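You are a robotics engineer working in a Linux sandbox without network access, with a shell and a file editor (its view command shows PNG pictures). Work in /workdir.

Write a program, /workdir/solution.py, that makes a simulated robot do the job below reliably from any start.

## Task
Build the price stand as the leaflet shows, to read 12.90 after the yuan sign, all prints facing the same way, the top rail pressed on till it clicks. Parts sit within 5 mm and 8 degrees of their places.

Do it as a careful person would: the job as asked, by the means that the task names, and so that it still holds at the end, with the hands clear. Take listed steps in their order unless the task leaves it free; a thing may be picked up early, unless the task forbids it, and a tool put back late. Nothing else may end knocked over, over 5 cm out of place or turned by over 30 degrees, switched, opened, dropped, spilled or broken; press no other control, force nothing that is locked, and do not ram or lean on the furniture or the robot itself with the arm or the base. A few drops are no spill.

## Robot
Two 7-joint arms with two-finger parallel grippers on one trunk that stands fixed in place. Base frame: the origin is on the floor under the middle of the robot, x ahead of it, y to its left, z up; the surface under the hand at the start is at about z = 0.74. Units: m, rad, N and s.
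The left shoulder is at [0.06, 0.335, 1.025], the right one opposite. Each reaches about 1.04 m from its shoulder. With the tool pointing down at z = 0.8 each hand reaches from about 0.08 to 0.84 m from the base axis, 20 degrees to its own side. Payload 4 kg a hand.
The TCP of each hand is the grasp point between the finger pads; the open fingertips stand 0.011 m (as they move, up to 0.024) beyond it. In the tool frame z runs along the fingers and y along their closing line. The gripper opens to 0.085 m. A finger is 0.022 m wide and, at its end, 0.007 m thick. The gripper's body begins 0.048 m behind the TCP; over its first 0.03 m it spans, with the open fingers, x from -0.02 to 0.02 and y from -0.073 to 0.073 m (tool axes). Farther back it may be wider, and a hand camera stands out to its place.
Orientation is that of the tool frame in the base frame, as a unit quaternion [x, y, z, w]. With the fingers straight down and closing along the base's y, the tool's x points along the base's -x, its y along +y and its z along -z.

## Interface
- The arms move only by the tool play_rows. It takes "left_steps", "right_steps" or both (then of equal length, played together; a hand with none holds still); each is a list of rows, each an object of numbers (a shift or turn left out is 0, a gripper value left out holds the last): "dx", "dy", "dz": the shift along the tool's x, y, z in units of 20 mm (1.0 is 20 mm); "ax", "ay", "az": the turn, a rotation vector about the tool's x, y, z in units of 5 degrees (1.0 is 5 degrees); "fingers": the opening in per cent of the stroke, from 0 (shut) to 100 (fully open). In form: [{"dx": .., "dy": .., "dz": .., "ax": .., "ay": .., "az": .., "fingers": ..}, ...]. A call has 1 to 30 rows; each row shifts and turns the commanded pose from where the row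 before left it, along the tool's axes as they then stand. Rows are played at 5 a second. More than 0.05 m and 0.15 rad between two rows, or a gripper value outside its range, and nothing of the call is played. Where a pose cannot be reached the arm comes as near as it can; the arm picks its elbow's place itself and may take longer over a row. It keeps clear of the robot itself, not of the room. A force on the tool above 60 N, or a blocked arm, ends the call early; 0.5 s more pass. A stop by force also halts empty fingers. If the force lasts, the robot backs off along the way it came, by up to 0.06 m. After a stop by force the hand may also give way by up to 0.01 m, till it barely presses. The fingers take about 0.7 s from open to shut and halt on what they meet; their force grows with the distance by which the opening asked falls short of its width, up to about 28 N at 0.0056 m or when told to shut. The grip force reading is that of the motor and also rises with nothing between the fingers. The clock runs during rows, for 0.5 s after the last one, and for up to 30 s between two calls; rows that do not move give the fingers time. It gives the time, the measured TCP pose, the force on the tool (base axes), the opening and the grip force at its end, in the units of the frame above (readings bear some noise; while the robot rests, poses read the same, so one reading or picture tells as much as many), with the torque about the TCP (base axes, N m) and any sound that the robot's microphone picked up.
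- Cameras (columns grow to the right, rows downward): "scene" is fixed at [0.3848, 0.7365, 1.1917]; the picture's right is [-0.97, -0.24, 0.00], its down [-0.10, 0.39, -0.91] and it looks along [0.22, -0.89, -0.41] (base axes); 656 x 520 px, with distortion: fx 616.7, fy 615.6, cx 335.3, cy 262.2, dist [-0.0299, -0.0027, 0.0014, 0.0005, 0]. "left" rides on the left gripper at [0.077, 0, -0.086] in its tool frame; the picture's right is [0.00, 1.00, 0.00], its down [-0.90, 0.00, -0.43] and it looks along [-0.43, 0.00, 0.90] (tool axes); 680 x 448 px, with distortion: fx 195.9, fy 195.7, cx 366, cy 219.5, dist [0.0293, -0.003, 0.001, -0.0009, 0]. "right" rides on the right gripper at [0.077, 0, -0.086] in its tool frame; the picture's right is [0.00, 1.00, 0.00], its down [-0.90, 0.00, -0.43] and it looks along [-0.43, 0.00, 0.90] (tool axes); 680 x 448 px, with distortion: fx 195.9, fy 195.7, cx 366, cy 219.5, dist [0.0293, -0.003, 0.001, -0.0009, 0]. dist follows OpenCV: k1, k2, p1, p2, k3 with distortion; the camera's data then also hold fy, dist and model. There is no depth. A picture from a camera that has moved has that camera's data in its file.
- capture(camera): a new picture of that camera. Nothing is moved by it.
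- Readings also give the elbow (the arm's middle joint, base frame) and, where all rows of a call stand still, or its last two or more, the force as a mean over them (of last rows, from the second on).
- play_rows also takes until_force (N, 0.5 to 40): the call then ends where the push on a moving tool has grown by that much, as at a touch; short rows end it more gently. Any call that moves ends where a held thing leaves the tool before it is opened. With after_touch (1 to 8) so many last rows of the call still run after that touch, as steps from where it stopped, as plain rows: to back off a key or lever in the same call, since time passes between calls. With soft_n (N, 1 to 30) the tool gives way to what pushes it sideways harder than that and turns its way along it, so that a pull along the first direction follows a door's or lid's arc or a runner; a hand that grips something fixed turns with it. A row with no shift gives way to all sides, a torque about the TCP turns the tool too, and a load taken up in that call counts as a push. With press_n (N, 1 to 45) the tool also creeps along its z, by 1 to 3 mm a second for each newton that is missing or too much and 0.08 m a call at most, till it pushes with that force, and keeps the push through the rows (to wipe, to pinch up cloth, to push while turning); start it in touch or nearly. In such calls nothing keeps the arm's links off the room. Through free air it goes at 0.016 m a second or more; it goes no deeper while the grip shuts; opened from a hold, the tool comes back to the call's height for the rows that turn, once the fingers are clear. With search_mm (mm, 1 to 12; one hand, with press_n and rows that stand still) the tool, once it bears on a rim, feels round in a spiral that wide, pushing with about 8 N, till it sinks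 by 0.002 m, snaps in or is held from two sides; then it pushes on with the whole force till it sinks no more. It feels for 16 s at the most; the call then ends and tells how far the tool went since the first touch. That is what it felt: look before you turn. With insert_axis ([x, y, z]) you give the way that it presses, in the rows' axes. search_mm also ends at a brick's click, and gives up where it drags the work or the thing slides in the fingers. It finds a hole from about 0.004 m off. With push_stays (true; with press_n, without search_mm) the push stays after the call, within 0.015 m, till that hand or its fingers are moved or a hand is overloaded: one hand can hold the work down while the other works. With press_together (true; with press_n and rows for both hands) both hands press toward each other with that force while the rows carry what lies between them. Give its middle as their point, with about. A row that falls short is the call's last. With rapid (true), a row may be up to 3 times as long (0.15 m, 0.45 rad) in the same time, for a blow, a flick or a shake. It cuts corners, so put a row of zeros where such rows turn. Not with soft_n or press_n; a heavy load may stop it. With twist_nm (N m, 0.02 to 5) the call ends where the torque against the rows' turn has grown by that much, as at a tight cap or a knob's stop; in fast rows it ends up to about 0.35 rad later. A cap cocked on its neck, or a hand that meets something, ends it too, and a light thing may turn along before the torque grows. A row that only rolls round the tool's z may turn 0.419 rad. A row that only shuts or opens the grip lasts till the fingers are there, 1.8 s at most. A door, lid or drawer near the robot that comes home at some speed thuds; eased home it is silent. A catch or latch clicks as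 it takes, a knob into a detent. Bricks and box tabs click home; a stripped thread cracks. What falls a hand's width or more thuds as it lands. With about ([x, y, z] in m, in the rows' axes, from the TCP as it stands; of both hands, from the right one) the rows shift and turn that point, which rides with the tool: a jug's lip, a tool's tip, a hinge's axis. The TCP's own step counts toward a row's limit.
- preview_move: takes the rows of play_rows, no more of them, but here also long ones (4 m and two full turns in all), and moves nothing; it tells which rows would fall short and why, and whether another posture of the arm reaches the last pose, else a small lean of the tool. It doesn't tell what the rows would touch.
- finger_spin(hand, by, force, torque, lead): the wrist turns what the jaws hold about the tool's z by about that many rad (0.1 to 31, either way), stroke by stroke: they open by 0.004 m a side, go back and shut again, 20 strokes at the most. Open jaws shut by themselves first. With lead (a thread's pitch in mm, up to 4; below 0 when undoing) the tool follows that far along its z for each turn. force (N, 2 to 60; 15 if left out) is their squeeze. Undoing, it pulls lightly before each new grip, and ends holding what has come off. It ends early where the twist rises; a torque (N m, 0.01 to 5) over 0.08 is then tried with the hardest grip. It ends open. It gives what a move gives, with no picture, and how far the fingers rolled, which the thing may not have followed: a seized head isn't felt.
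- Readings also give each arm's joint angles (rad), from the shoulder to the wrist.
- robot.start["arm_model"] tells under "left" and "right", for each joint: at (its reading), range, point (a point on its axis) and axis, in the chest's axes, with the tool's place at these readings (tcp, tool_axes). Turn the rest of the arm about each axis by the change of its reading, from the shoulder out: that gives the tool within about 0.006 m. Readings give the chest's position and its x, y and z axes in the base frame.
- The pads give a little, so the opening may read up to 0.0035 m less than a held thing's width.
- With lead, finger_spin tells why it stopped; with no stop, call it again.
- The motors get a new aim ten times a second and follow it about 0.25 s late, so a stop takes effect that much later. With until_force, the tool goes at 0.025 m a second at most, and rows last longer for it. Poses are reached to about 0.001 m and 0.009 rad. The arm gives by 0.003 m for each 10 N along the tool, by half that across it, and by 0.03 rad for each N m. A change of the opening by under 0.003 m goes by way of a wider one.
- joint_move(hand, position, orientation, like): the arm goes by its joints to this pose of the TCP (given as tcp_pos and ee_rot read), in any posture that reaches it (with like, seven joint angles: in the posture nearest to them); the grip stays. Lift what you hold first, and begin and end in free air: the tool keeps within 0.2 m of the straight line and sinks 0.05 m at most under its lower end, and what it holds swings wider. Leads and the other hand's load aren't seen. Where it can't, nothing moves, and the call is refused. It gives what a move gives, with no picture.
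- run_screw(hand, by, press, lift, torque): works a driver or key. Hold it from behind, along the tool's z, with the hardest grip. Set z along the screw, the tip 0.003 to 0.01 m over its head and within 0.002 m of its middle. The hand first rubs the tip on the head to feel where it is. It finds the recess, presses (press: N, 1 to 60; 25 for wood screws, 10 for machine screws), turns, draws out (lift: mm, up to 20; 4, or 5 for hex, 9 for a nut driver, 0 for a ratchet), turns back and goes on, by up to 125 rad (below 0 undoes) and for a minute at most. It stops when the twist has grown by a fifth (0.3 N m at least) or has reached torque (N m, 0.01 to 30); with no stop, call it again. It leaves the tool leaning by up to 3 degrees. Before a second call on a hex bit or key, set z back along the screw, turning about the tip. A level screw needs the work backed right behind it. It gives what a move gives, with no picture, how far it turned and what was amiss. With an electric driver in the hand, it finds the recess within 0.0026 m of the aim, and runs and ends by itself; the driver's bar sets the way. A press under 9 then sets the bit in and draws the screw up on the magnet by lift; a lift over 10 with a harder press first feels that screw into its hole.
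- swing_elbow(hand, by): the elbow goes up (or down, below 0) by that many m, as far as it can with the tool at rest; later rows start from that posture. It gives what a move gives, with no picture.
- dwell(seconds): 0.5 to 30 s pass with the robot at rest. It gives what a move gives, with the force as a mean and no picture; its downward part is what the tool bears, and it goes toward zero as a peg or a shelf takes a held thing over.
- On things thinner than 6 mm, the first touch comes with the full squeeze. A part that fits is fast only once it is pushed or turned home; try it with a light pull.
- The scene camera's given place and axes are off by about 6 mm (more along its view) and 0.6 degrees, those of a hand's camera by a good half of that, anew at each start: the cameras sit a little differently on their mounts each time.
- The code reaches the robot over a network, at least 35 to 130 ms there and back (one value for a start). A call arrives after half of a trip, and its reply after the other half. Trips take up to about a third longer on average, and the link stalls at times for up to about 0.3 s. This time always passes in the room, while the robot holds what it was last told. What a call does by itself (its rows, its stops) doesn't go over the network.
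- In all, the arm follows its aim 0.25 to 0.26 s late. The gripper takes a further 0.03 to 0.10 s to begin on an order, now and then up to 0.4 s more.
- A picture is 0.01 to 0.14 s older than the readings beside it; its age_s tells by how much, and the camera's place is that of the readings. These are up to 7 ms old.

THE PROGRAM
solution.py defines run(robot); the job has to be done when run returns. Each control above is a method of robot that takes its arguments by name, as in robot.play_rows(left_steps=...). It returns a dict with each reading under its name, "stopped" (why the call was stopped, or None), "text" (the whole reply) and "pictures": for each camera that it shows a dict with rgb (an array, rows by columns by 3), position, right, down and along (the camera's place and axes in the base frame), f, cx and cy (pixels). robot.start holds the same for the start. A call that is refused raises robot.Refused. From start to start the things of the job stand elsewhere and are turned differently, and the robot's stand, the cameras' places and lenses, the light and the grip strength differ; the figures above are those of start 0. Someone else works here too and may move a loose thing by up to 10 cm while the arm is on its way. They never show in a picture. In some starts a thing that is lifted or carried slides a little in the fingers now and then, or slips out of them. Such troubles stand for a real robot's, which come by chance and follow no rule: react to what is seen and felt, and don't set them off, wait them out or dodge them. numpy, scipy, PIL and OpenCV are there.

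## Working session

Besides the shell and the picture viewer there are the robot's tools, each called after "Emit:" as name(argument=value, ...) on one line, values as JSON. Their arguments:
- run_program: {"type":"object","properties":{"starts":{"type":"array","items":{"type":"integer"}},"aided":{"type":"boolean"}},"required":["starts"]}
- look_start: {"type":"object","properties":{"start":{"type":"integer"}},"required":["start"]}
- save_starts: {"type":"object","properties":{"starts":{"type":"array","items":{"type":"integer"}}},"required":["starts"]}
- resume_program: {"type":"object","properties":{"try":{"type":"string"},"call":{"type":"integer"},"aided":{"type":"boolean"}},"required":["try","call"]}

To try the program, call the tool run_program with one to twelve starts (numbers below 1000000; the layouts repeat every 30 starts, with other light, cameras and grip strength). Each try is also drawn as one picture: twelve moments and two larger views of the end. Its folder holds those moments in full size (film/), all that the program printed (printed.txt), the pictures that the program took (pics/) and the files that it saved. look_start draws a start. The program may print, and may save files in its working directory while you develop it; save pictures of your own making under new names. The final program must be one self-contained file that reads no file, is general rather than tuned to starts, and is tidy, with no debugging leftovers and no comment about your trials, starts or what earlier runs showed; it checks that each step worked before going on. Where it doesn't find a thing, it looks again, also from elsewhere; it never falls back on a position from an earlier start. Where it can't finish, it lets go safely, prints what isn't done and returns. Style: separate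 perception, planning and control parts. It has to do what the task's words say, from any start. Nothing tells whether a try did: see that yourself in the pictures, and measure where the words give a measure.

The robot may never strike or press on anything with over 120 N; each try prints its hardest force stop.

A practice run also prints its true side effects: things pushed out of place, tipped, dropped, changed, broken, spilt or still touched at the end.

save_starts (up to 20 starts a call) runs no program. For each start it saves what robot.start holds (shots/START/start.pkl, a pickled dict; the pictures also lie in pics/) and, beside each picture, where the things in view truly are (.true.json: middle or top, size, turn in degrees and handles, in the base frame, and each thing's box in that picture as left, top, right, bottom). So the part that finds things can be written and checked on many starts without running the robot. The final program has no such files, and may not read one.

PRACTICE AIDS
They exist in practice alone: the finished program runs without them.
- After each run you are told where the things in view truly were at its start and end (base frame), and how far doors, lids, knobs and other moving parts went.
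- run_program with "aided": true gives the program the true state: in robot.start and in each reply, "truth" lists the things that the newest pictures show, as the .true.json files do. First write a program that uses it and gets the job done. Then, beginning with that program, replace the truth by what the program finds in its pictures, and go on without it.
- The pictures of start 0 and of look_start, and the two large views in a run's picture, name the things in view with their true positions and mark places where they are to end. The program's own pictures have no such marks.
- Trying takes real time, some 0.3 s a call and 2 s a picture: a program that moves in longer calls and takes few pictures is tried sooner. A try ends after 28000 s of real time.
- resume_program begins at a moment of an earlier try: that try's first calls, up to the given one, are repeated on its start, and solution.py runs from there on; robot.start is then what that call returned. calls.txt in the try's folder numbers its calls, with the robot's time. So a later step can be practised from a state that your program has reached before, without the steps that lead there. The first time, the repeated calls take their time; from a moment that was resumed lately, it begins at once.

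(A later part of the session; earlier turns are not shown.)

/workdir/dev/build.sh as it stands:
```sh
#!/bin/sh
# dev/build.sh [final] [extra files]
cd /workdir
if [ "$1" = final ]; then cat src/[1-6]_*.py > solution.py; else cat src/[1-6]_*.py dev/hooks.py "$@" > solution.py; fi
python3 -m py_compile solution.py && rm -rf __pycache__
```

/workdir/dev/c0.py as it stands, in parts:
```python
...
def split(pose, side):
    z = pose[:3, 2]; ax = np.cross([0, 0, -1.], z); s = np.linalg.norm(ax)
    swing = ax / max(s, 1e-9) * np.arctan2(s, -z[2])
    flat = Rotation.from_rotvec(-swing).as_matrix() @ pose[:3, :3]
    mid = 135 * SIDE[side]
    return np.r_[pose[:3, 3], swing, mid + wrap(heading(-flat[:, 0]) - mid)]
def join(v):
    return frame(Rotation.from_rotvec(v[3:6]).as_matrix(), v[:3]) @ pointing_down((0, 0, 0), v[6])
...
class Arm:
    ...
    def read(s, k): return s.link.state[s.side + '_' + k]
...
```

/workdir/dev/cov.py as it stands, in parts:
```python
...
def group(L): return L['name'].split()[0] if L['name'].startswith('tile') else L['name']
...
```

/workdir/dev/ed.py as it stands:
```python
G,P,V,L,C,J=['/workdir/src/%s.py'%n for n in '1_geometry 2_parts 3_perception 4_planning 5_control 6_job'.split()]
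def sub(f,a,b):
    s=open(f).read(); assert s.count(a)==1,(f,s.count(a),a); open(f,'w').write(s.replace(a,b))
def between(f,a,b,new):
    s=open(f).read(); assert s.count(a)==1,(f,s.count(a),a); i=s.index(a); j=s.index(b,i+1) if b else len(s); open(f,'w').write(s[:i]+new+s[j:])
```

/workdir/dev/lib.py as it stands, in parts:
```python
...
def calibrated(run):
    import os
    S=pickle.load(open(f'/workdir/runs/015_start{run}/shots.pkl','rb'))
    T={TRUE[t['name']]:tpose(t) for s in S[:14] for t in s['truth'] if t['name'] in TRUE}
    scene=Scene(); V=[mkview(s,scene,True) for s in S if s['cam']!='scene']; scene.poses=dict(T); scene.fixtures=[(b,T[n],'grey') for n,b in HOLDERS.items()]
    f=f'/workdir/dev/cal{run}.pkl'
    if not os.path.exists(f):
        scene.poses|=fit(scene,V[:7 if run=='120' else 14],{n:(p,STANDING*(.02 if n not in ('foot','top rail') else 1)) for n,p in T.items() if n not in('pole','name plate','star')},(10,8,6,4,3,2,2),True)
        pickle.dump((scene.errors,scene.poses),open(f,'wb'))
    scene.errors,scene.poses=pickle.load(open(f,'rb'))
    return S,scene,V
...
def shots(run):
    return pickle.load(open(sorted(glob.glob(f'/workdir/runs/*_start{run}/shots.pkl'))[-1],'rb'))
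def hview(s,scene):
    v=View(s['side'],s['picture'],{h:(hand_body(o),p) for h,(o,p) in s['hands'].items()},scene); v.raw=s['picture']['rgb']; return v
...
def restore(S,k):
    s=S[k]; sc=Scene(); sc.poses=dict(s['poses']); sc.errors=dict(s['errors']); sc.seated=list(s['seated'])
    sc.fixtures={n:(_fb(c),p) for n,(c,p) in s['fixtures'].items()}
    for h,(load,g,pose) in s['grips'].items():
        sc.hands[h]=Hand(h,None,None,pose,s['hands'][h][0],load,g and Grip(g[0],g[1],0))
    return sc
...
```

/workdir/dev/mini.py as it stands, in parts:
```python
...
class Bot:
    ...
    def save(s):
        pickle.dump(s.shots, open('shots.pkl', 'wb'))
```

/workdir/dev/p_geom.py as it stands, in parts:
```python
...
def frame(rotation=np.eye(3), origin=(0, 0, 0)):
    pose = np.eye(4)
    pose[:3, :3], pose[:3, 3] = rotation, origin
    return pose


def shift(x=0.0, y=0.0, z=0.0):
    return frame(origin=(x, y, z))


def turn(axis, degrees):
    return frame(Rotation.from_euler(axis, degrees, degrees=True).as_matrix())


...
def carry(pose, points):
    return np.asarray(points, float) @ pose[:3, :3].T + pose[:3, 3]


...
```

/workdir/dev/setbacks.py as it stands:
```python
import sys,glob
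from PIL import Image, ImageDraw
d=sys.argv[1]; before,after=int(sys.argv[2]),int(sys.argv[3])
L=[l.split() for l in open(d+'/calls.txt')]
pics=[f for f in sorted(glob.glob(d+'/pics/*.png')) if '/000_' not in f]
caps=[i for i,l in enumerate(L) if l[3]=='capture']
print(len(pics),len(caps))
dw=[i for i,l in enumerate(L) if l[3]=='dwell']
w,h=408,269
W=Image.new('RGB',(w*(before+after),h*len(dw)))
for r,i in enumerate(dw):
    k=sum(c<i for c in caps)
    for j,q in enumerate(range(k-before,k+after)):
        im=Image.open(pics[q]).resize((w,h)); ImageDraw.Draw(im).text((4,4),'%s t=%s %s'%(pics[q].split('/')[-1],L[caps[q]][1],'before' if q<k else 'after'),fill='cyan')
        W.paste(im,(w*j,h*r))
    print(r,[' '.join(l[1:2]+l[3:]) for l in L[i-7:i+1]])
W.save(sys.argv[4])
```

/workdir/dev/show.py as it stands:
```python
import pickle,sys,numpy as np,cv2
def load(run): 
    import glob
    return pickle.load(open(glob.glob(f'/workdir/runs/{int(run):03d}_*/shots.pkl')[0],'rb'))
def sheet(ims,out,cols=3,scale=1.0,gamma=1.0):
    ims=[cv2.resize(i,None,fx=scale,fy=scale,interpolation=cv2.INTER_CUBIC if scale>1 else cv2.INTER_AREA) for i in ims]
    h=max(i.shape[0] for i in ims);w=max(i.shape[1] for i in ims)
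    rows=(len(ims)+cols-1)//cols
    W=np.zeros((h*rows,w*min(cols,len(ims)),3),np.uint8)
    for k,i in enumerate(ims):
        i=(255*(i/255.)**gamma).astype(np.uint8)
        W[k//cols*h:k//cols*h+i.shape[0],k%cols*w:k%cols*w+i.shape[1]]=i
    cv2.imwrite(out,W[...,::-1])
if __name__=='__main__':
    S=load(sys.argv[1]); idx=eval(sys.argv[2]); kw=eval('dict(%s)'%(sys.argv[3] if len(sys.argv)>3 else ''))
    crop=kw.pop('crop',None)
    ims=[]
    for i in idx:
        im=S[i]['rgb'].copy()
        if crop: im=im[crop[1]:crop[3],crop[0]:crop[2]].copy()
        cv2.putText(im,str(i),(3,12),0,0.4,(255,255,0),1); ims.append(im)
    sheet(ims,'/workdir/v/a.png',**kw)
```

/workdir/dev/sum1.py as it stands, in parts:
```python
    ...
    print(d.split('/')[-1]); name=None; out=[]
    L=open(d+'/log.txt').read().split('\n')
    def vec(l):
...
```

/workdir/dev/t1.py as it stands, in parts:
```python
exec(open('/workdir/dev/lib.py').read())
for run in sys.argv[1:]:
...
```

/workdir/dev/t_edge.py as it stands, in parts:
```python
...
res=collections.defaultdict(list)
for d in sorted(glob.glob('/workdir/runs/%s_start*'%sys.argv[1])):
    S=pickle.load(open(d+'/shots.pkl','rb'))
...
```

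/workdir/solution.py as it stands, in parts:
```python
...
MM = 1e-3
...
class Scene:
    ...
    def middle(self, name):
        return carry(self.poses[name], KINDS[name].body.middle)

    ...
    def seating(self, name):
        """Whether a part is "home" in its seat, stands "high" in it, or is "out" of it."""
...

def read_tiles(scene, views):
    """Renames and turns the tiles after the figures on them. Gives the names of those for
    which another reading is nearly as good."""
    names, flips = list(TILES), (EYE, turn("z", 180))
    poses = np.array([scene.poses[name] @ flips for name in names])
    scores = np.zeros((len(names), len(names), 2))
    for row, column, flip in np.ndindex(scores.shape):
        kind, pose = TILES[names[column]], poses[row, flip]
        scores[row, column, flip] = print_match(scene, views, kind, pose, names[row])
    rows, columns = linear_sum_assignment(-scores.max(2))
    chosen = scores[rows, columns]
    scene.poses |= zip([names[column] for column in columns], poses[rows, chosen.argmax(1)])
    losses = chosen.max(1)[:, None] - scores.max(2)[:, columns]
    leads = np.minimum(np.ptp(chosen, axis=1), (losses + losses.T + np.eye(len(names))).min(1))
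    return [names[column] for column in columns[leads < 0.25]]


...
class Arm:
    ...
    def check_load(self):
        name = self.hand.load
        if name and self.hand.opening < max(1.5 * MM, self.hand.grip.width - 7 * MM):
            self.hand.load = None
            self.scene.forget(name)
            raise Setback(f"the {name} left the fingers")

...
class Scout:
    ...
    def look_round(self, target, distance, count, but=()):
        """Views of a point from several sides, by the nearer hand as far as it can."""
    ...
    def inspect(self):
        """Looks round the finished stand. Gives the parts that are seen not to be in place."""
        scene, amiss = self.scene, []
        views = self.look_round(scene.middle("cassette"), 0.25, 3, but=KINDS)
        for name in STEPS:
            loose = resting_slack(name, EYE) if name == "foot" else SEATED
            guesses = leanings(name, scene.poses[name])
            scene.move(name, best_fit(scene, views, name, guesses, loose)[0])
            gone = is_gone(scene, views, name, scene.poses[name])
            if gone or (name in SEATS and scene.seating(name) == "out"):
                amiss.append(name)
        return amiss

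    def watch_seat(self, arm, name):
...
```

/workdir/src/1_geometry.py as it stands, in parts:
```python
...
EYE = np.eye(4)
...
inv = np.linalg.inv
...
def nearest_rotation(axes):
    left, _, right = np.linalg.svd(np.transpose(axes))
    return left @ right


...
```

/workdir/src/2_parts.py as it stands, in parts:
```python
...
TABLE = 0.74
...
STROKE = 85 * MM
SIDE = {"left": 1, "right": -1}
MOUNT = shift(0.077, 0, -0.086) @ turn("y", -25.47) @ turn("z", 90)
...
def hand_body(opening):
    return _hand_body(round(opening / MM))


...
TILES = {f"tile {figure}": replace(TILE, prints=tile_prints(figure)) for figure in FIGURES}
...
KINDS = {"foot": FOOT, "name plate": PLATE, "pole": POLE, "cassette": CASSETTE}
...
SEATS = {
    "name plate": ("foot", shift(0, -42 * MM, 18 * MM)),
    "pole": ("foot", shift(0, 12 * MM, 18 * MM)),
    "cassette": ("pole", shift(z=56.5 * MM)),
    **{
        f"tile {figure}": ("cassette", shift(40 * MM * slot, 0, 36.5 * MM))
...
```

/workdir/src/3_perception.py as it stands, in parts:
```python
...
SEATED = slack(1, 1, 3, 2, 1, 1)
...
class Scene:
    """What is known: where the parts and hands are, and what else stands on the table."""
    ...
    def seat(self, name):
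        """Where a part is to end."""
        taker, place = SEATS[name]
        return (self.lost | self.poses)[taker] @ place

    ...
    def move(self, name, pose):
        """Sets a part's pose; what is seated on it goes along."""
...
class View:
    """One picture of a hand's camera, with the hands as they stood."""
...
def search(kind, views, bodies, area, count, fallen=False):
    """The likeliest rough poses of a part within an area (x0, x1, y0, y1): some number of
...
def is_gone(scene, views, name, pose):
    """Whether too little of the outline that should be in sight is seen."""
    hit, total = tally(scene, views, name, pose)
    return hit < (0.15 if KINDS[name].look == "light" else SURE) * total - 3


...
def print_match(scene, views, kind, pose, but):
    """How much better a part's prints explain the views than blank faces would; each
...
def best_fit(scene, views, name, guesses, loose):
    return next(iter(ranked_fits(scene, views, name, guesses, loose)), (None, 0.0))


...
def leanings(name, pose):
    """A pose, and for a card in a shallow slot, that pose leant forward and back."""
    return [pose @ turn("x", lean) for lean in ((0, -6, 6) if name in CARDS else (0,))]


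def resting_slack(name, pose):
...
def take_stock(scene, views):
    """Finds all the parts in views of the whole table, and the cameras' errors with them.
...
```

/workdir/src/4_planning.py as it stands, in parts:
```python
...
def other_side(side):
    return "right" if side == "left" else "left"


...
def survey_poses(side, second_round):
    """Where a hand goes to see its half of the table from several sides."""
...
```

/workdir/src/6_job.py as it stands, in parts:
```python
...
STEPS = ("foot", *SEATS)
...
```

View /workdir/v/a.png

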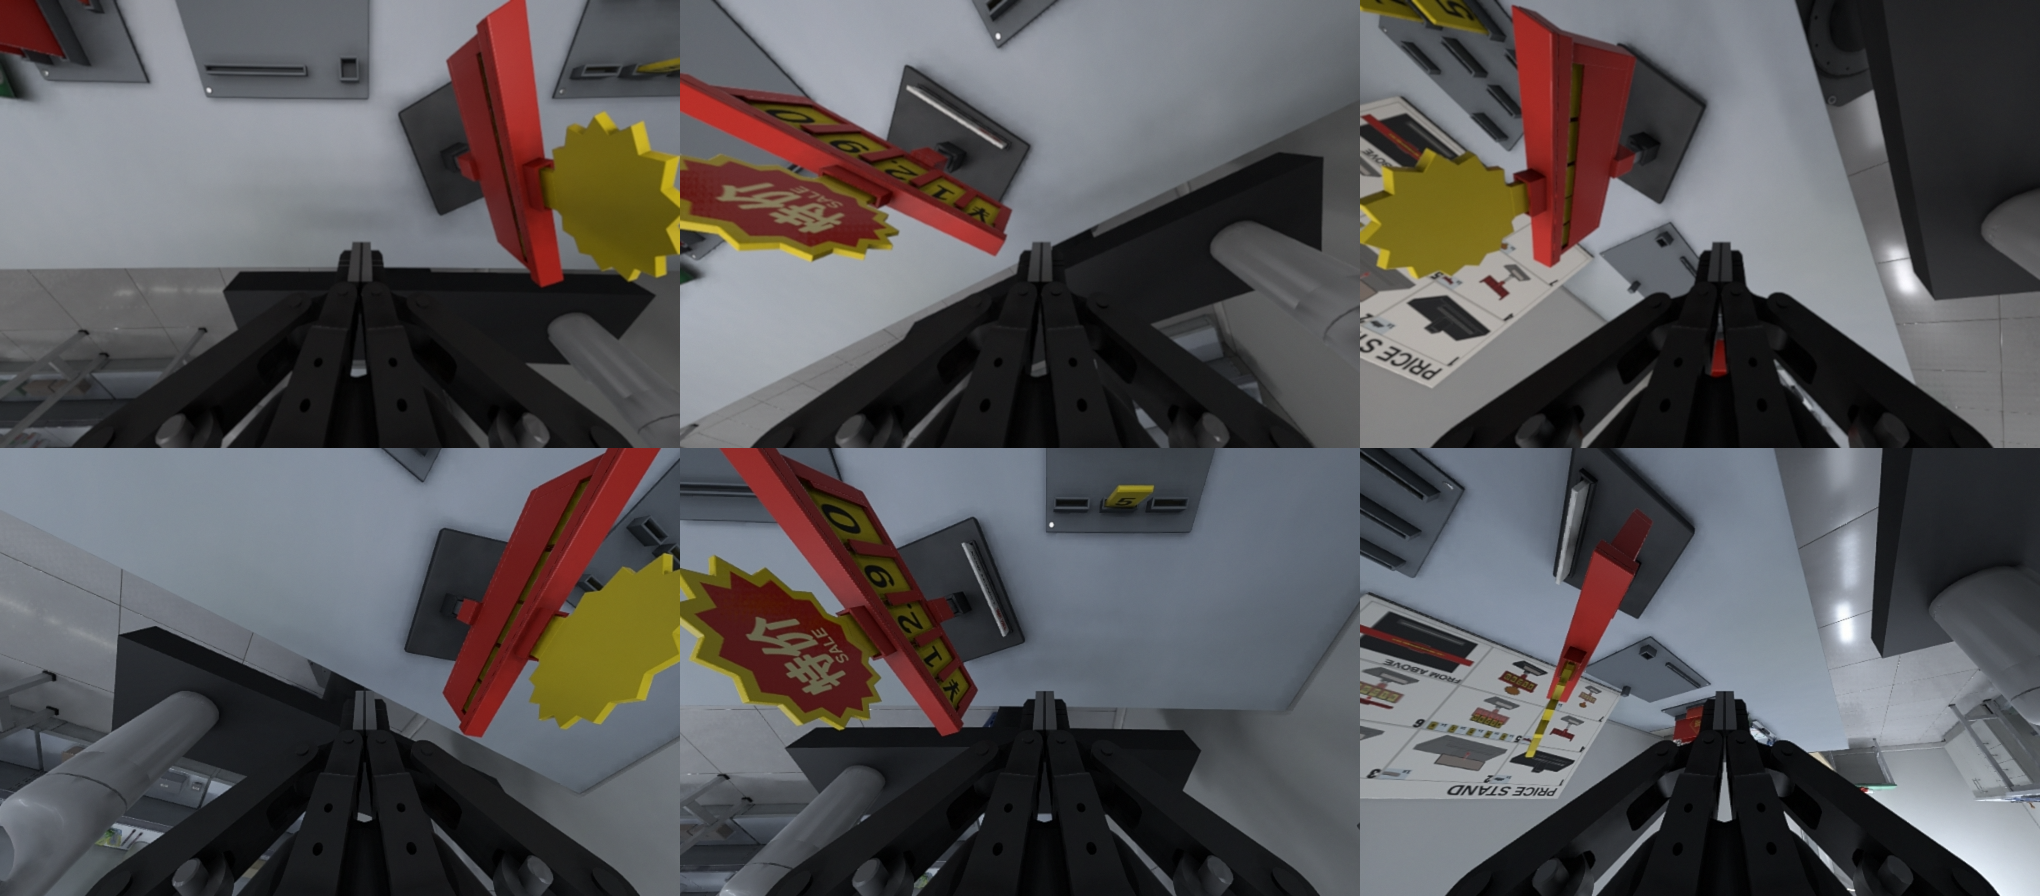

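```bash
cd /workdir && ls runs/03[3-6]*/shots.pkl runs/04[01]*/shots.pkl 2>/dev/null | wc -l; sed -n '/^class Scene/,/^class View/p' src/3_perception.py | sed -n 14,85p; cat > dev/t_insp.py <<'E'
import sys,re
exec(open('/workdir/dev/lib.py').read())
for d in sorted(sum([glob.glob('/workdir/runs/%s_start*'%r) for r in sys.argv[1:]],[])):
    try: m=re.search(r'inspect \[.*?\] (\d+)',open(d+'/log.txt').read()); S=pickle.load(open(d+'/shots.pkl','rb')); k=int(m.group(1))
    except Exception: continue
    sc=restore(S,k-1); V=[hview(S[i],sc) for i in range(k-3,k)]; out=[]
    for n in STEPS:
        if n in TILES:
            p=sc.poses[n]; kind=KINDS[n]
            out.append('%5.2f/%5.2f'%(print_match(sc,V,kind,sc.seat(n),n),print_match(sc,V,replace(kind,prints=KINDS['tile 7'].prints),sc.seat(n),n)))
        else:
            loose=resting_slack(n,EYE) if n=='foot' else SEATED
            sc.move(n,best_fit(sc,V,n,leanings(n,sc.poses[n]),loose)[0])
    print(d[-12:],' '.join(out))
E
timeout 550 python3 dev/t_insp.py 033 034 035 036 040 041
```

```text
0
    @property
    def floor(self):
        """The height under which there may be things that aren't known."""
        return TABLE if len(self.poses) == len(KINDS) else TABLE + 0.1

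    def body(self, name):
        return KINDS[name].body, self.poses[name]

    def middle(self, name):
        return carry(self.poses[name], KINDS[name].body.middle)

    def is_oriented(self, name):
        return self.leads.get(name, np.inf) > 0.4

    def bodies(self, but=(), changed=None):
        """The body, pose and look of the parts and fixtures."""
        poses = self.poses | (changed or {})
        parts = [(KINDS[n].body, pose, KINDS[n].look) for n, pose in poses.items() if n not in but]
        fixtures = {name: fixture for name, fixture in self.fixtures.items() if name not in but}
        return parts + [(*f, "light" if n == "leaflet" else None) for n, f in fixtures.items()]

    def seat(self, name):
        """Where a part is to end."""
        taker, place = SEATS[name]
        return (self.lost | self.poses)[taker] @ place

    def nearest_seat(self, name, pose):
        """A part's seat, turned as near to a pose as the part's shape allows."""
        seats = [self.seat(name) @ twin for twin in KINDS[name].twins]
        return min(seats, key=lambda seat: gap(seat, pose)[1])

    def seating(self, name):
        """Whether a part is "home" in its seat, stands "high" in it, or is "out" of it."""
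        pose = self.aligned(name, self.poses[name])
        error = carry(inv(self.seat(name)), pose[:3, 3])
        if norm(error[:2]) > 4 * MM or gap(self.seat(name), pose)[1] > 8 or error[2] < -5 * MM:
            return "out"
        tilt = abs(pose[2, 0] - self.seat(name)[2, 0]) * KINDS[name].body.high[0]
        if error[2] < 3.5 * MM and error[2] + tilt < 4.5 * MM:
            return "home"
        return "high" if error[2] < KINDS[name].depth * 2 / 3 else "out"

    def aligned(self, name, pose):
        """The same place of a part, in the axes that are most like those of its seat."""
        return pose @ inv(self.nearest_seat(name, pose)) @ self.seat(name)

    def move(self, name, pose):
        """Sets a part's pose; what is seated on it goes along."""
        before = self.lost.pop(name) if name in self.lost else self.poses[name]
        if name in self.seated and name in SEATS:
            pose, before = self.aligned(name, pose), self.aligned(name, before)
        self.poses[name] = pose
        for other in self.seated:
            if other in SEATS and SEATS[other][0] == name and other in self.poses:
                self.move(other, pose @ inv(before) @ self.poses[other])

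    def count_seated(self, name):
        """Notes that a part is home. The pole's seat tells its height better than pictures do."""
        self.seated.append(name)
        sunk = self.seat(name)[2, 3] - self.poses[name][2, 3] if name == "pole" else 0
        self.move(name, shift(z=sunk) @ self.poses[name])

    def forget(self, name):
        """Notes that a part is no longer where it was."""
        if name in self.poses:
            self.lost[name] = self.poses.pop(name)


class Relief:
    """The heights of all that stands on the table, widened by a margin."""

    CORNER, CELL, SIZE = np.array([0.0, -1.0]), 5 * MM, np.array([260, 400])
```

```bash
cd /workdir && for s in 529 531 532 534 536 537; do python3 dev/setbacks.py runs/046_start$s 2 3 v/s$s.png | tail -n +2; done; python3 - <<'E'
from PIL import Image
I=[Image.open('/workdir/v/s%d.png'%s) for s in (529,531,532,534,536,537)]
W=Image.new('RGB',(I[0].width,sum(i.height for i in I))); y=0
for i in I: W.paste(i,(0,y)); y+=i.height
W.resize((W.width*4//5,W.height*4//5)).save('/workdir/v/b.png')
E
```

```text
0 ['237.4 play_rows', '237.5 capture', '238.5 play_rows', '239.6 play_rows', '241.5 play_rows', '242.8 play_rows', '244.2 play_rows', '245.8 dwell']
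0 ['346.3 play_rows', '349.4 play_rows', '349.5 capture', '350.6 play_rows', '352.4 play_rows', '353.7 play_rows', '355.1 play_rows', '356.7 dwell']
0 ['152.5 capture', '153.4 play_rows', '154.4 play_rows', '155.4 play_rows', '157.3 play_rows', '158.5 play_rows', '159.8 play_rows', '161.4 dwell']
0 ['157.2 play_rows', '158.2 play_rows', '160.2 play_rows', '161.5 play_rows', '162.9 play_rows', '163.8 play_rows', '166.8 play_rows', '168.5 dwell']
1 ['265.2 play_rows', '268.6 play_rows', '268.8 capture', '271.2 play_rows', '271.4 capture', '274.4 play_rows', '274.5 capture', '285.2 dwell']
2 ['318.7 play_rows', '319.7 play_rows', '320.8 play_rows', '321.8 play_rows', '323.8 play_rows', '325.0 play_rows', '326.4 play_rows', '328.1 dwell']
0 ['399.4 play_rows', '399.4 capture', '399.5 capture', '402.3 play_rows', '403.8 swing_elbow', '405.8 play_rows', '405.9 capture', '407.6 dwell']
0 ['370.3 play_rows', '387.0 play_rows', '389.6 play_rows', '389.6 capture', '389.7 capture', '393.4 play_rows', '394.6 play_rows', '396.1 dwell']
```

View /workdir/v/b.png

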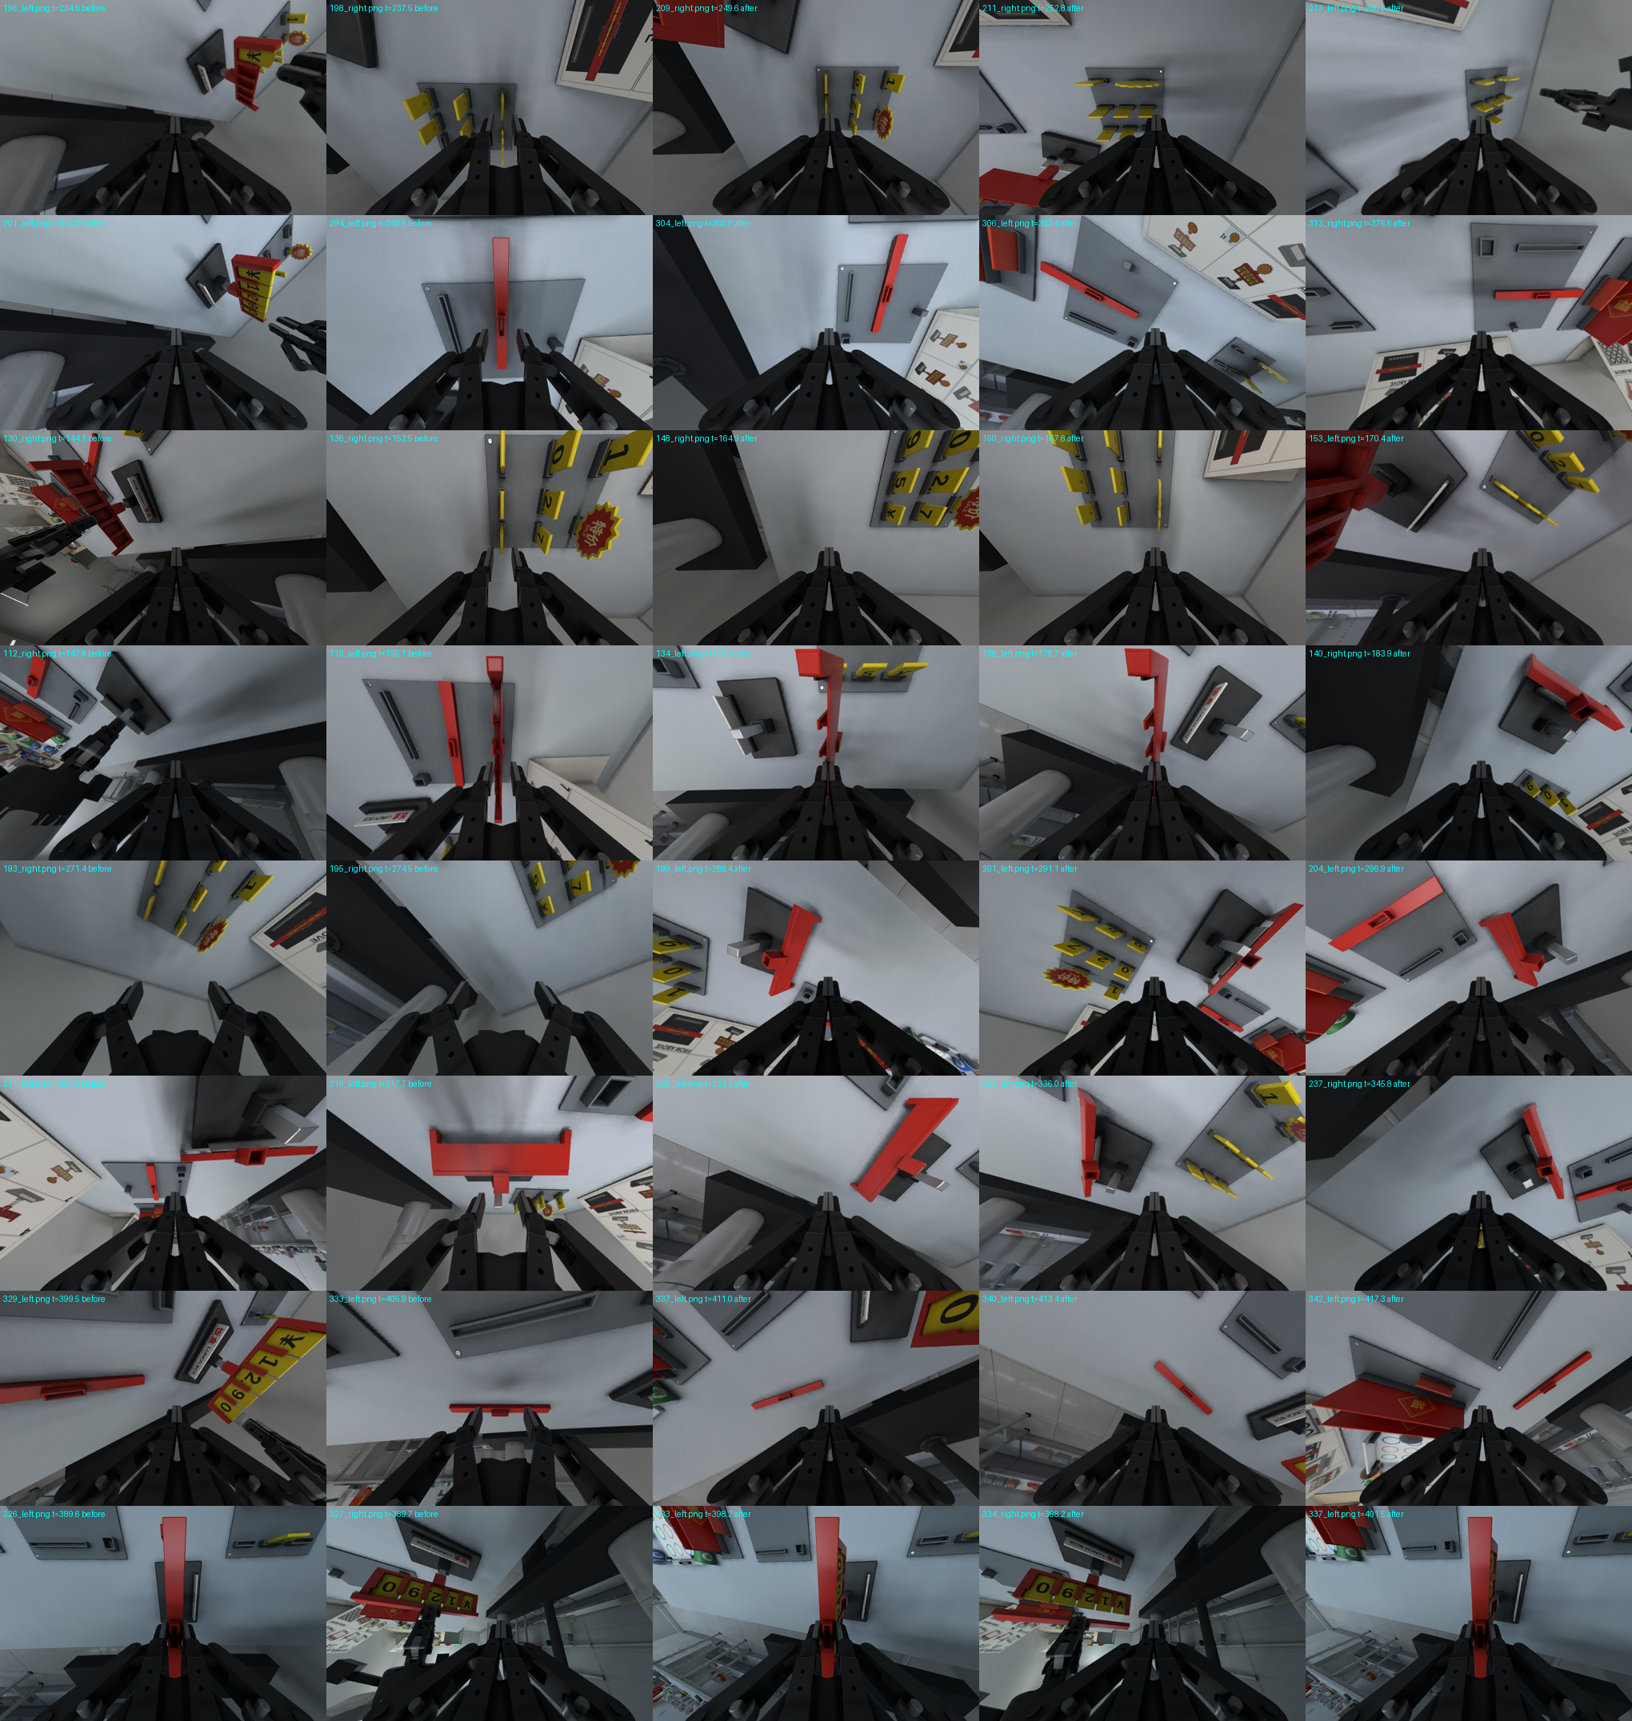

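```bash
cd /workdir && sed -n '92,125p' runs/046_start534/calls.txt | tr '\n' ';'; cat runs/046_start534/pics/134_left.json | tr -d ' \n' | cut -c1-600; echo; python3 - <<'E'
from PIL import Image, ImageDraw
import glob
fs=[f for f in sorted(glob.glob('/workdir/runs/046_start534/pics/*.png')) if 118<=int(f.split('/')[-1][:3])<=160]
print([f[-13:] for f in fs])
W=Image.new('RGB',(3*680,3*448))
for i,f in enumerate(fs[:9]):
    im=Image.open(f).convert('RGB'); ImageDraw.Draw(im).text((4,4),f[-13:],fill='cyan'); W.paste(im,(680*(i%3),448*(i//3)))
W.save('/workdir/v/a.png')
E
echo; echo "widths when shut on cassette (w4):"; grep -h -A4 "close_on .* cassette grasp(.* w4 " runs/0[34]*/log.txt | grep "{}" | sed 's/.*\] \(0\.[0-9]*\) .*/\1/' | sort | uniq -c | tr '\n' ' '; echo; for p in "name plate" star; do grep -h -A4 "close_on .* $p grasp(.* w4 " runs/0[34]*/log.txt | grep "{}" | sed 's/.*\] \(0\.[0-9]*\) .*/\1/' | sort | uniq -c | tr '\n' ' '; echo; done; echo "at losses:"; grep -h -B2 "left the fingers" runs/0[2-4]*/log.txt | grep "play_" | sed 's/.*\] \(0\.[0-9]*\) \[[^]]*\]/\1/' | cut -c1-75 | sed 's/row [0-9]* ([a-z]* hand)//' | sort | uniq -c
```

```text
92 150.0 s play_rows;93 150.9 s play_rows;94 154.1 s play_rows;95 154.9 s play_rows;96 155.1 s capture;97 156.2 s play_rows;98 157.2 s play_rows;99 158.2 s play_rows;100 160.2 s play_rows;101 161.5 s play_rows;102 162.9 s play_rows;103 163.8 s play_rows;104 166.8 s play_rows;105 168.5 s dwell;106 169.7 s play_rows;107 173.1 s play_rows;108 174.3 s play_rows;109 176.0 s play_rows;110 176.1 s capture;111 178.6 s play_rows;112 178.7 s capture;113 180.5 s play_rows;114 183.7 s play_rows;115 183.9 s capture;116 188.0 s play_rows;117 188.1 s capture;118 190.0 s play_rows;119 190.2 s capture;120 193.8 s play_rows;121 193.9 s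 capture;122 198.4 s play_rows;123 199.9 s play_rows;124 203.4 s play_rows;125 206.8 s play_rows;{"position":[0.4948,-0.1305,0.9961],"right":[0.0021,-1.0,0.0016],"down":[-0.9052,-0.0012,0.4248],"along":[-0.4248,-0.0024,-0.9052],"f":195.9,"cx":366.0,"cy":219.5,"fy":195.7,"dist":[0.0293,-0.003,0.001,-0.0009,0],"model":"radial","age_s":0.035}

['/118_left.png', '/134_left.png', '/136_left.png', '140_right.png', '142_right.png', '144_right.png', '147_right.png', '/154_left.png', '/157_left.png', '/159_left.png']

widths when shut on cassette (w4):
      4 0.0033       2 0.0034      11 0.0035      17 0.0036       8 0.0037       6 0.0038       1 0.0039       1 0.004 
      3 0.0037      14 0.0038      17 0.0039      33 0.004      17 0.0041       6 0.0042       4 0.0043       1 0.0044       1 0.0045 
     12 0.0034      11 0.0035      13 0.0036      14 0.0037       6 0.0038       5 0.0039       3 0.004       2 0.0041       2 0.0042       1 0.0043 
at losses:
      3 0.0  ['heard: thud', 'stopped in : the held thing left t
      1 0.0  ['heard: thud', 'stopped in : the held thing left th
      3 0.0  ['heard: thud']
      1 0.0  ['stopped in : the held thing left the tool; the co
      6 0.0  ['stopped in : the held thing left the tool; the com
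     14 0.0  ['stopped in : the held thing left the tool; the comm
     35 0.0  []
      1 0.0001  ['heard: thud', 'stopped in : the held thing lef
      1 0.0001  ['heard: thud', 'stopped in : the held thing left
      3 0.0001  ['stopped in : the held thing left the tool; the 
      6 0.0001  ['stopped in : the held thing left the tool; the c
      8 0.0001  []
      1 0.0002  ['heard: thud', 'stopped in : the held thing lef
      2 0.0002  ['stopped in : the held thing left the tool; the 
      9 0.0002  []
      1 0.0003  ['heard: thud', 'stopped in : the held thing left 
      1 0.0003  ['stopped in : the held thing left the tool; the c
      4 0.0003  []
      1 0.0004  ['stopped in : the held thing left the tool; the 
      1 0.0004  ['stopped in : the held thing left the tool; the c
      1 0.0012  []
      1 0.004  ['stopped in : the held thing left the tool; the co
      1 0.0161  ['heard: thud']
      1 0.0166  ['heard: thud']
      1 0.0168  ['heard: thud']
      1 0.0169  ['heard: thud']
      1 0.0173  ['heard: thud']
      1 0.02  []
      1 0.0297  ['heard: thud']
      1 0.0299  ['heard: thud']
      1 0.0343  []
      1 0.0347  []
      1 0.0351  []
      1 0.0358  []
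      1 0.0509  ['heard: thud']
      1 0.0561  []
      1 0.062  ['heard: thud']
```

View /workdir/v/a.png

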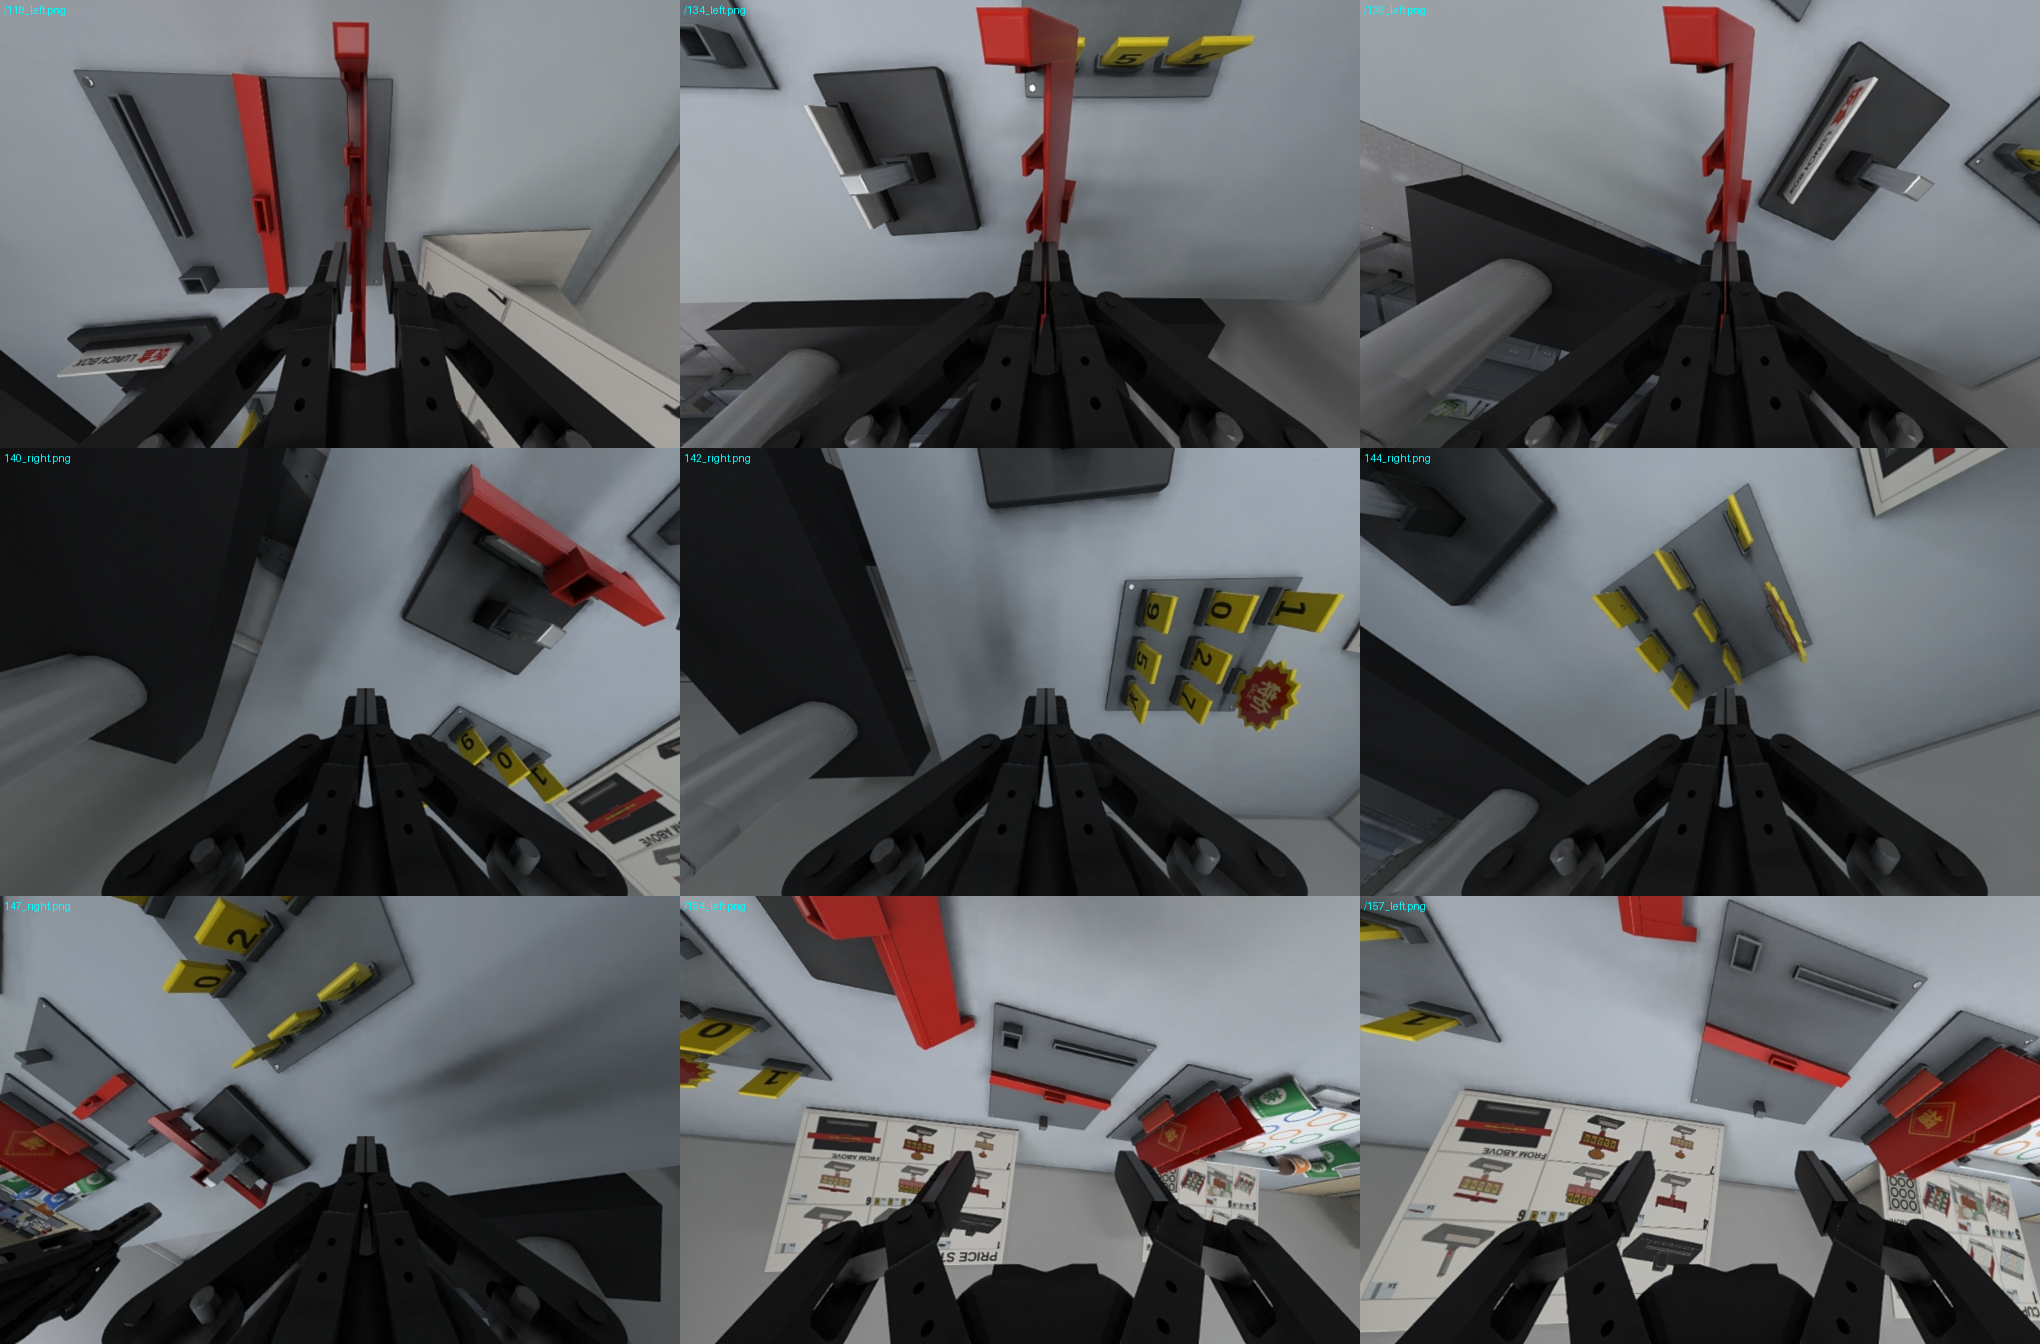

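```bash
cd /workdir && grep -B3 -A4 "\] 0.0012 " runs/0[2-4]*/log.txt | cut -c6-170 | sed 's/  */ /g' | head -20; cat > dev/t_insp.py <<'E'
import sys,re,json
exec(open('/workdir/dev/lib.py').read())
from PIL import Image
FOOTS={527:(.47,.014,-42),528:(.459,.027,162),529:(.442,-.026,-114),530:(.463,.027,145),531:(.441,-.028,-105),532:(.467,.006,-18),533:(.483,.011,19),534:(.452,.026,-176),535:(.461,.024,145),536:(.458,.032,154),537:(.479,-.036,0),538:(.457,.01,28)}
def view(f,sc,opening):
    j=json.load(open(f[:-4]+'.json')); side='left' if 'left' in f else 'right'
    j['rgb']=np.array(Image.open(f).convert('RGB'))
    T=frame(nearest_rotation([j[a] for a in ('right','down','along')]),j['position'])@inv(MOUNT)
    return View(side,j,{side:(hand_body(opening),T),other_side(side):(hand_body(0.),shift(0,2,2))},sc)
s=int(sys.argv[1]); d='/workdir/runs/046_start%d'%s
pics=[f for f in sorted(glob.glob(d+'/pics/*.png')) if '/000_' not in f]
sc=Scene(); n=sum(len(list(survey_poses(x,False))) for x in SIDE)
miss=take_stock(sc,[view(f,sc,STROKE) for f in pics[:n]])
x,y,a=FOOTS[s]; sc.poses['foot']=shift(x,y,TABLE)@turn('z',a)
for n in STEPS:
    if n in SEATS: sc.poses[n]=sc.seat(n)
    sc.seated.append(n)
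V=[view(f,sc,0.) for f in pics[-3:]]; out=[]
for n in STEPS:
    loose=resting_slack(n,EYE) if n=='foot' else SEATED
    p=best_fit(sc,V,n,leanings(n,sc.poses[n]),loose)[0]
    if n in TILES:
        kind=KINDS[n]
        out.append('%5.2f/%5.2f/%5.2f %s%s'%(print_match(sc,V,kind,sc.seat(n),n),print_match(sc,V,KINDS['tile 7'],sc.seat(n),n),print_match(sc,V,kind,sc.seat(n)@shift(z=-.01),n),(carry(inv(sc.seat(n)),p[:3,3])*1000).round().astype(int),'G' if is_gone(sc,V,n,p) else ''))
    else: sc.move(n,p)
print(s,miss,' | '.join(out))
E
nproc; seq 527 538 | OMP_NUM_THREADS=1 timeout 550 xargs -P 4 -n1 python3 dev/t_insp.py 2>&1 | sort
```

```text
029_start442/log.txt- 230.6 confirm foot [37, 38] sup 0.81 moved (0.1 0.2 -0.0|-0.0 -0.0 0.0) 
029_start442/log.txt- 230.6 confirm pole [37, 38] sup 0.39 moved (0.1 0.0 -0.0|0.0 0.1 0.1) 
029_start442/log.txt- 230.6 load cassette [37, 38] sup 0.22 slid (0.0 0.0 0.0|0.0 0.0 0.0) off seat (0.2 -0.4 53.5|0.3 -0.1 0.1)
029_start442/log.txt: 243.2 . play_ left {'until_force': 8} [472.3 25.1 917.1] 0.0012 [0.8, 0.7, 0.0] []
029_start442/log.txt- 243.2 SETBACK the cassette left the fingers
029_start442/log.txt- 244.8 find_again cassette
029_start442/log.txt- 246.6 go left [439. 164. 908. 0. 0. 180.] j67 [ 52. -25.] ey 0.2677
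029_start442/log.txt- 246.6 NO WAY left [371. -89. 908. 0. 0. 150.]
2
527 []  0.49/ 0.13/-0.15 [0 0 0] |  0.78/-0.05/-0.14 [0 0 0] |  0.62/-0.15/-0.20 [0 0 0] |  0.61/-0.20/-0.18 [0 0 0] |  0.91/-0.21/-0.21 [0 0 0]
528 []  0.65/ 0.14/-0.21 [0 0 0] |  0.72/-0.10/-0.13 [0 0 0] |  0.84/-0.12/-0.24 [0 0 0] |  0.76/-0.24/-0.18 [0 0 0] |  0.98/-0.23/-0.21 [0 0 0]
529 []  0.83/ 0.14/-0.20 [0 0 0] |  0.95/ 0.04/-0.17 [0 0 0] |  0.86/-0.09/-0.23 [0 0 0] |  0.86/-0.11/-0.16 [0 0 0] |  0.93/-0.20/-0.21 [0 0 0]
530 []  0.69/ 0.09/-0.29 [0 0 0] |  1.14/-0.08/-0.21 [0 0 0] |  1.08/-0.06/-0.27 [0 0 0] |  0.57/-0.21/-0.21 [0 0 0] |  0.98/-0.21/-0.21 [0 0 0]
531 []  0.63/ 0.15/-0.21 [0 0 0] |  0.86/ 0.04/-0.19 [0 0 0] |  0.68/-0.16/-0.23 [0 0 0] |  0.70/-0.20/-0.19 [0 0 0] |  0.80/-0.20/-0.20 [0 0 0]
532 []  0.08/ 0.08/-0.18 [0 0 0] |  0.35/-0.13/-0.18 [0 0 0] |  0.38/-0.22/-0.23 [0 0 0] |  0.69/-0.24/-0.15 [0 0 0] |  0.70/-0.22/-0.20 [0 0 0]
533 []  0.56/ 0.14/-0.21 [0 0 0] |  0.94/-0.07/-0.15 [0 0 0] |  0.81/-0.11/-0.23 [0 0 0] |  0.33/-0.23/-0.17 [0 0 0] |  0.65/-0.22/-0.20 [0 0 0]
534 []  0.76/ 0.17/-0.19 [0 0 0] |  1.00/ 0.07/-0.14 [0 0 0] |  0.87/-0.11/-0.22 [0 0 0] |  0.85/-0.21/-0.12 [0 0 0] |  1.03/-0.21/-0.20 [0 0 0]
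535 []  0.67/ 0.21/-0.31 [0 0 0] |  0.85/-0.14/-0.19 [0 0 0] |  0.39/-0.14/-0.29 [0 0 0] |  0.62/-0.27/-0.17 [0 0 0] |  0.74/-0.22/-0.25 [0 0 0]
536 []  0.36/ 0.14/-0.18 [0 0 0] |  0.48/-0.07/-0.12 [0 0 0] |  0.52/-0.18/-0.23 [0 0 0] |  0.51/-0.22/-0.12 [0 0 0] |  0.67/-0.21/-0.19 [0 0 0]
537 []  0.41/ 0.19/-0.18 [0 0 0] |  0.79/ 0.02/-0.17 [0 0 0] |  0.84/-0.15/-0.22 [0 0 0] |  0.63/-0.19/-0.16 [0 0 0] |  0.96/-0.22/-0.21 [0 0 0]
538 []  0.34/ 0.09/-0.19 [0 0 0] |  0.43/-0.03/-0.16 [0 0 0] |  0.52/ 0.05/-0.16 [0 0 0] |  0.39/-0.12/-0.12 [0 0 0] |  0.18/-0.11/-0.12 [0 0 0]
```

```bash
cd /workdir && python3 - <<'E'
exec(open('/workdir/dev/ed.py').read())
sub(J,'''        """Looks round the finished stand. Gives the parts that are seen not to be in place."""
        scene, amiss = self.scene, []
        views = self.look_round(scene.middle("cassette"), 0.25, 3, but=KINDS)
        for name in STEPS:
            loose = resting_slack(name, EYE) if name == "foot" else SEATED
            guesses = leanings(name, scene.poses[name])
            scene.move(name, best_fit(scene, views, name, guesses, loose)[0])
            gone = is_gone(scene, views, name, scene.poses[name])
            if gone or (name in SEATS and scene.seating(name) == "out"):
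                amiss.append(name)
        return amiss
''','''        """Looks round the finished stand, and in doubt again from farther off. Gives the parts
        that are seen not to be in place."""
        for distance in (0.25, 0.3):
            views = self.look_round(self.scene.middle("cassette"), distance, 3, but=KINDS)
            amiss = [name for name in STEPS if not is_in_place(self.scene, views, name)]
            if not amiss:
                break
        return amiss
''')
sub(V,'''def read_tiles(scene, views):
''','''def is_in_place(scene, views, name):
    """Refits a part of the finished stand, and says whether it is still in its seat."""
    if name in TILES:  # the frame hides a tile's outline, but not its figure
        return print_match(scene, views, KINDS[name], scene.seat(name), name) > -0.05
    loose = resting_slack(name, EYE) if name == "foot" else SEATED
    scene.move(name, best_fit(scene, views, name, leanings(name, scene.poses[name]), loose)[0])
    out = name in SEATS and scene.seating(name) == "out"
    return not out and not is_gone(scene, views, name, scene.poses[name])


def read_tiles(scene, views):
''')
sub(C,'if name and self.hand.opening < max(1.5 * MM, self.hand.grip.width - 7 * MM):','if name and self.hand.opening < max(0.7 * MM, self.hand.grip.width - 7 * MM):')
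s=open('/workdir/dev/t_insp.py').read()
s=s[:s.index('for n in STEPS:\n    loose')]+"print(s,[n for n in STEPS if not is_in_place(sc,V,n)])\n"
open('/workdir/dev/t_insp2.py','w').write(s)
E
seq 527 538 | OMP_NUM_THREADS=1 timeout 550 xargs -P 2 -n1 python3 dev/t_insp2.py 2>&1 | sort | tr '\n' ' '; sh dev/build.sh final; cp solution.py backup/solution_047.py; md5sum solution.py; awk 'length>100' solution.py | wc -l; grep -n "open(\|pickle\|truth\|print(" solution.py
```

```text
527 [] 528 [] 529 [] 530 [] 531 [] 532 [] 533 [] 534 [] 535 [] 536 [] 537 [] 538 [] c57dec9db9135274a998cf6f4a33f74f  solution.py
0
2645:        print("The price stand is built.")
2648:        print(f"Stopped ({setback}). Not done: {', '.join(left) or 'the last check'}.")
```

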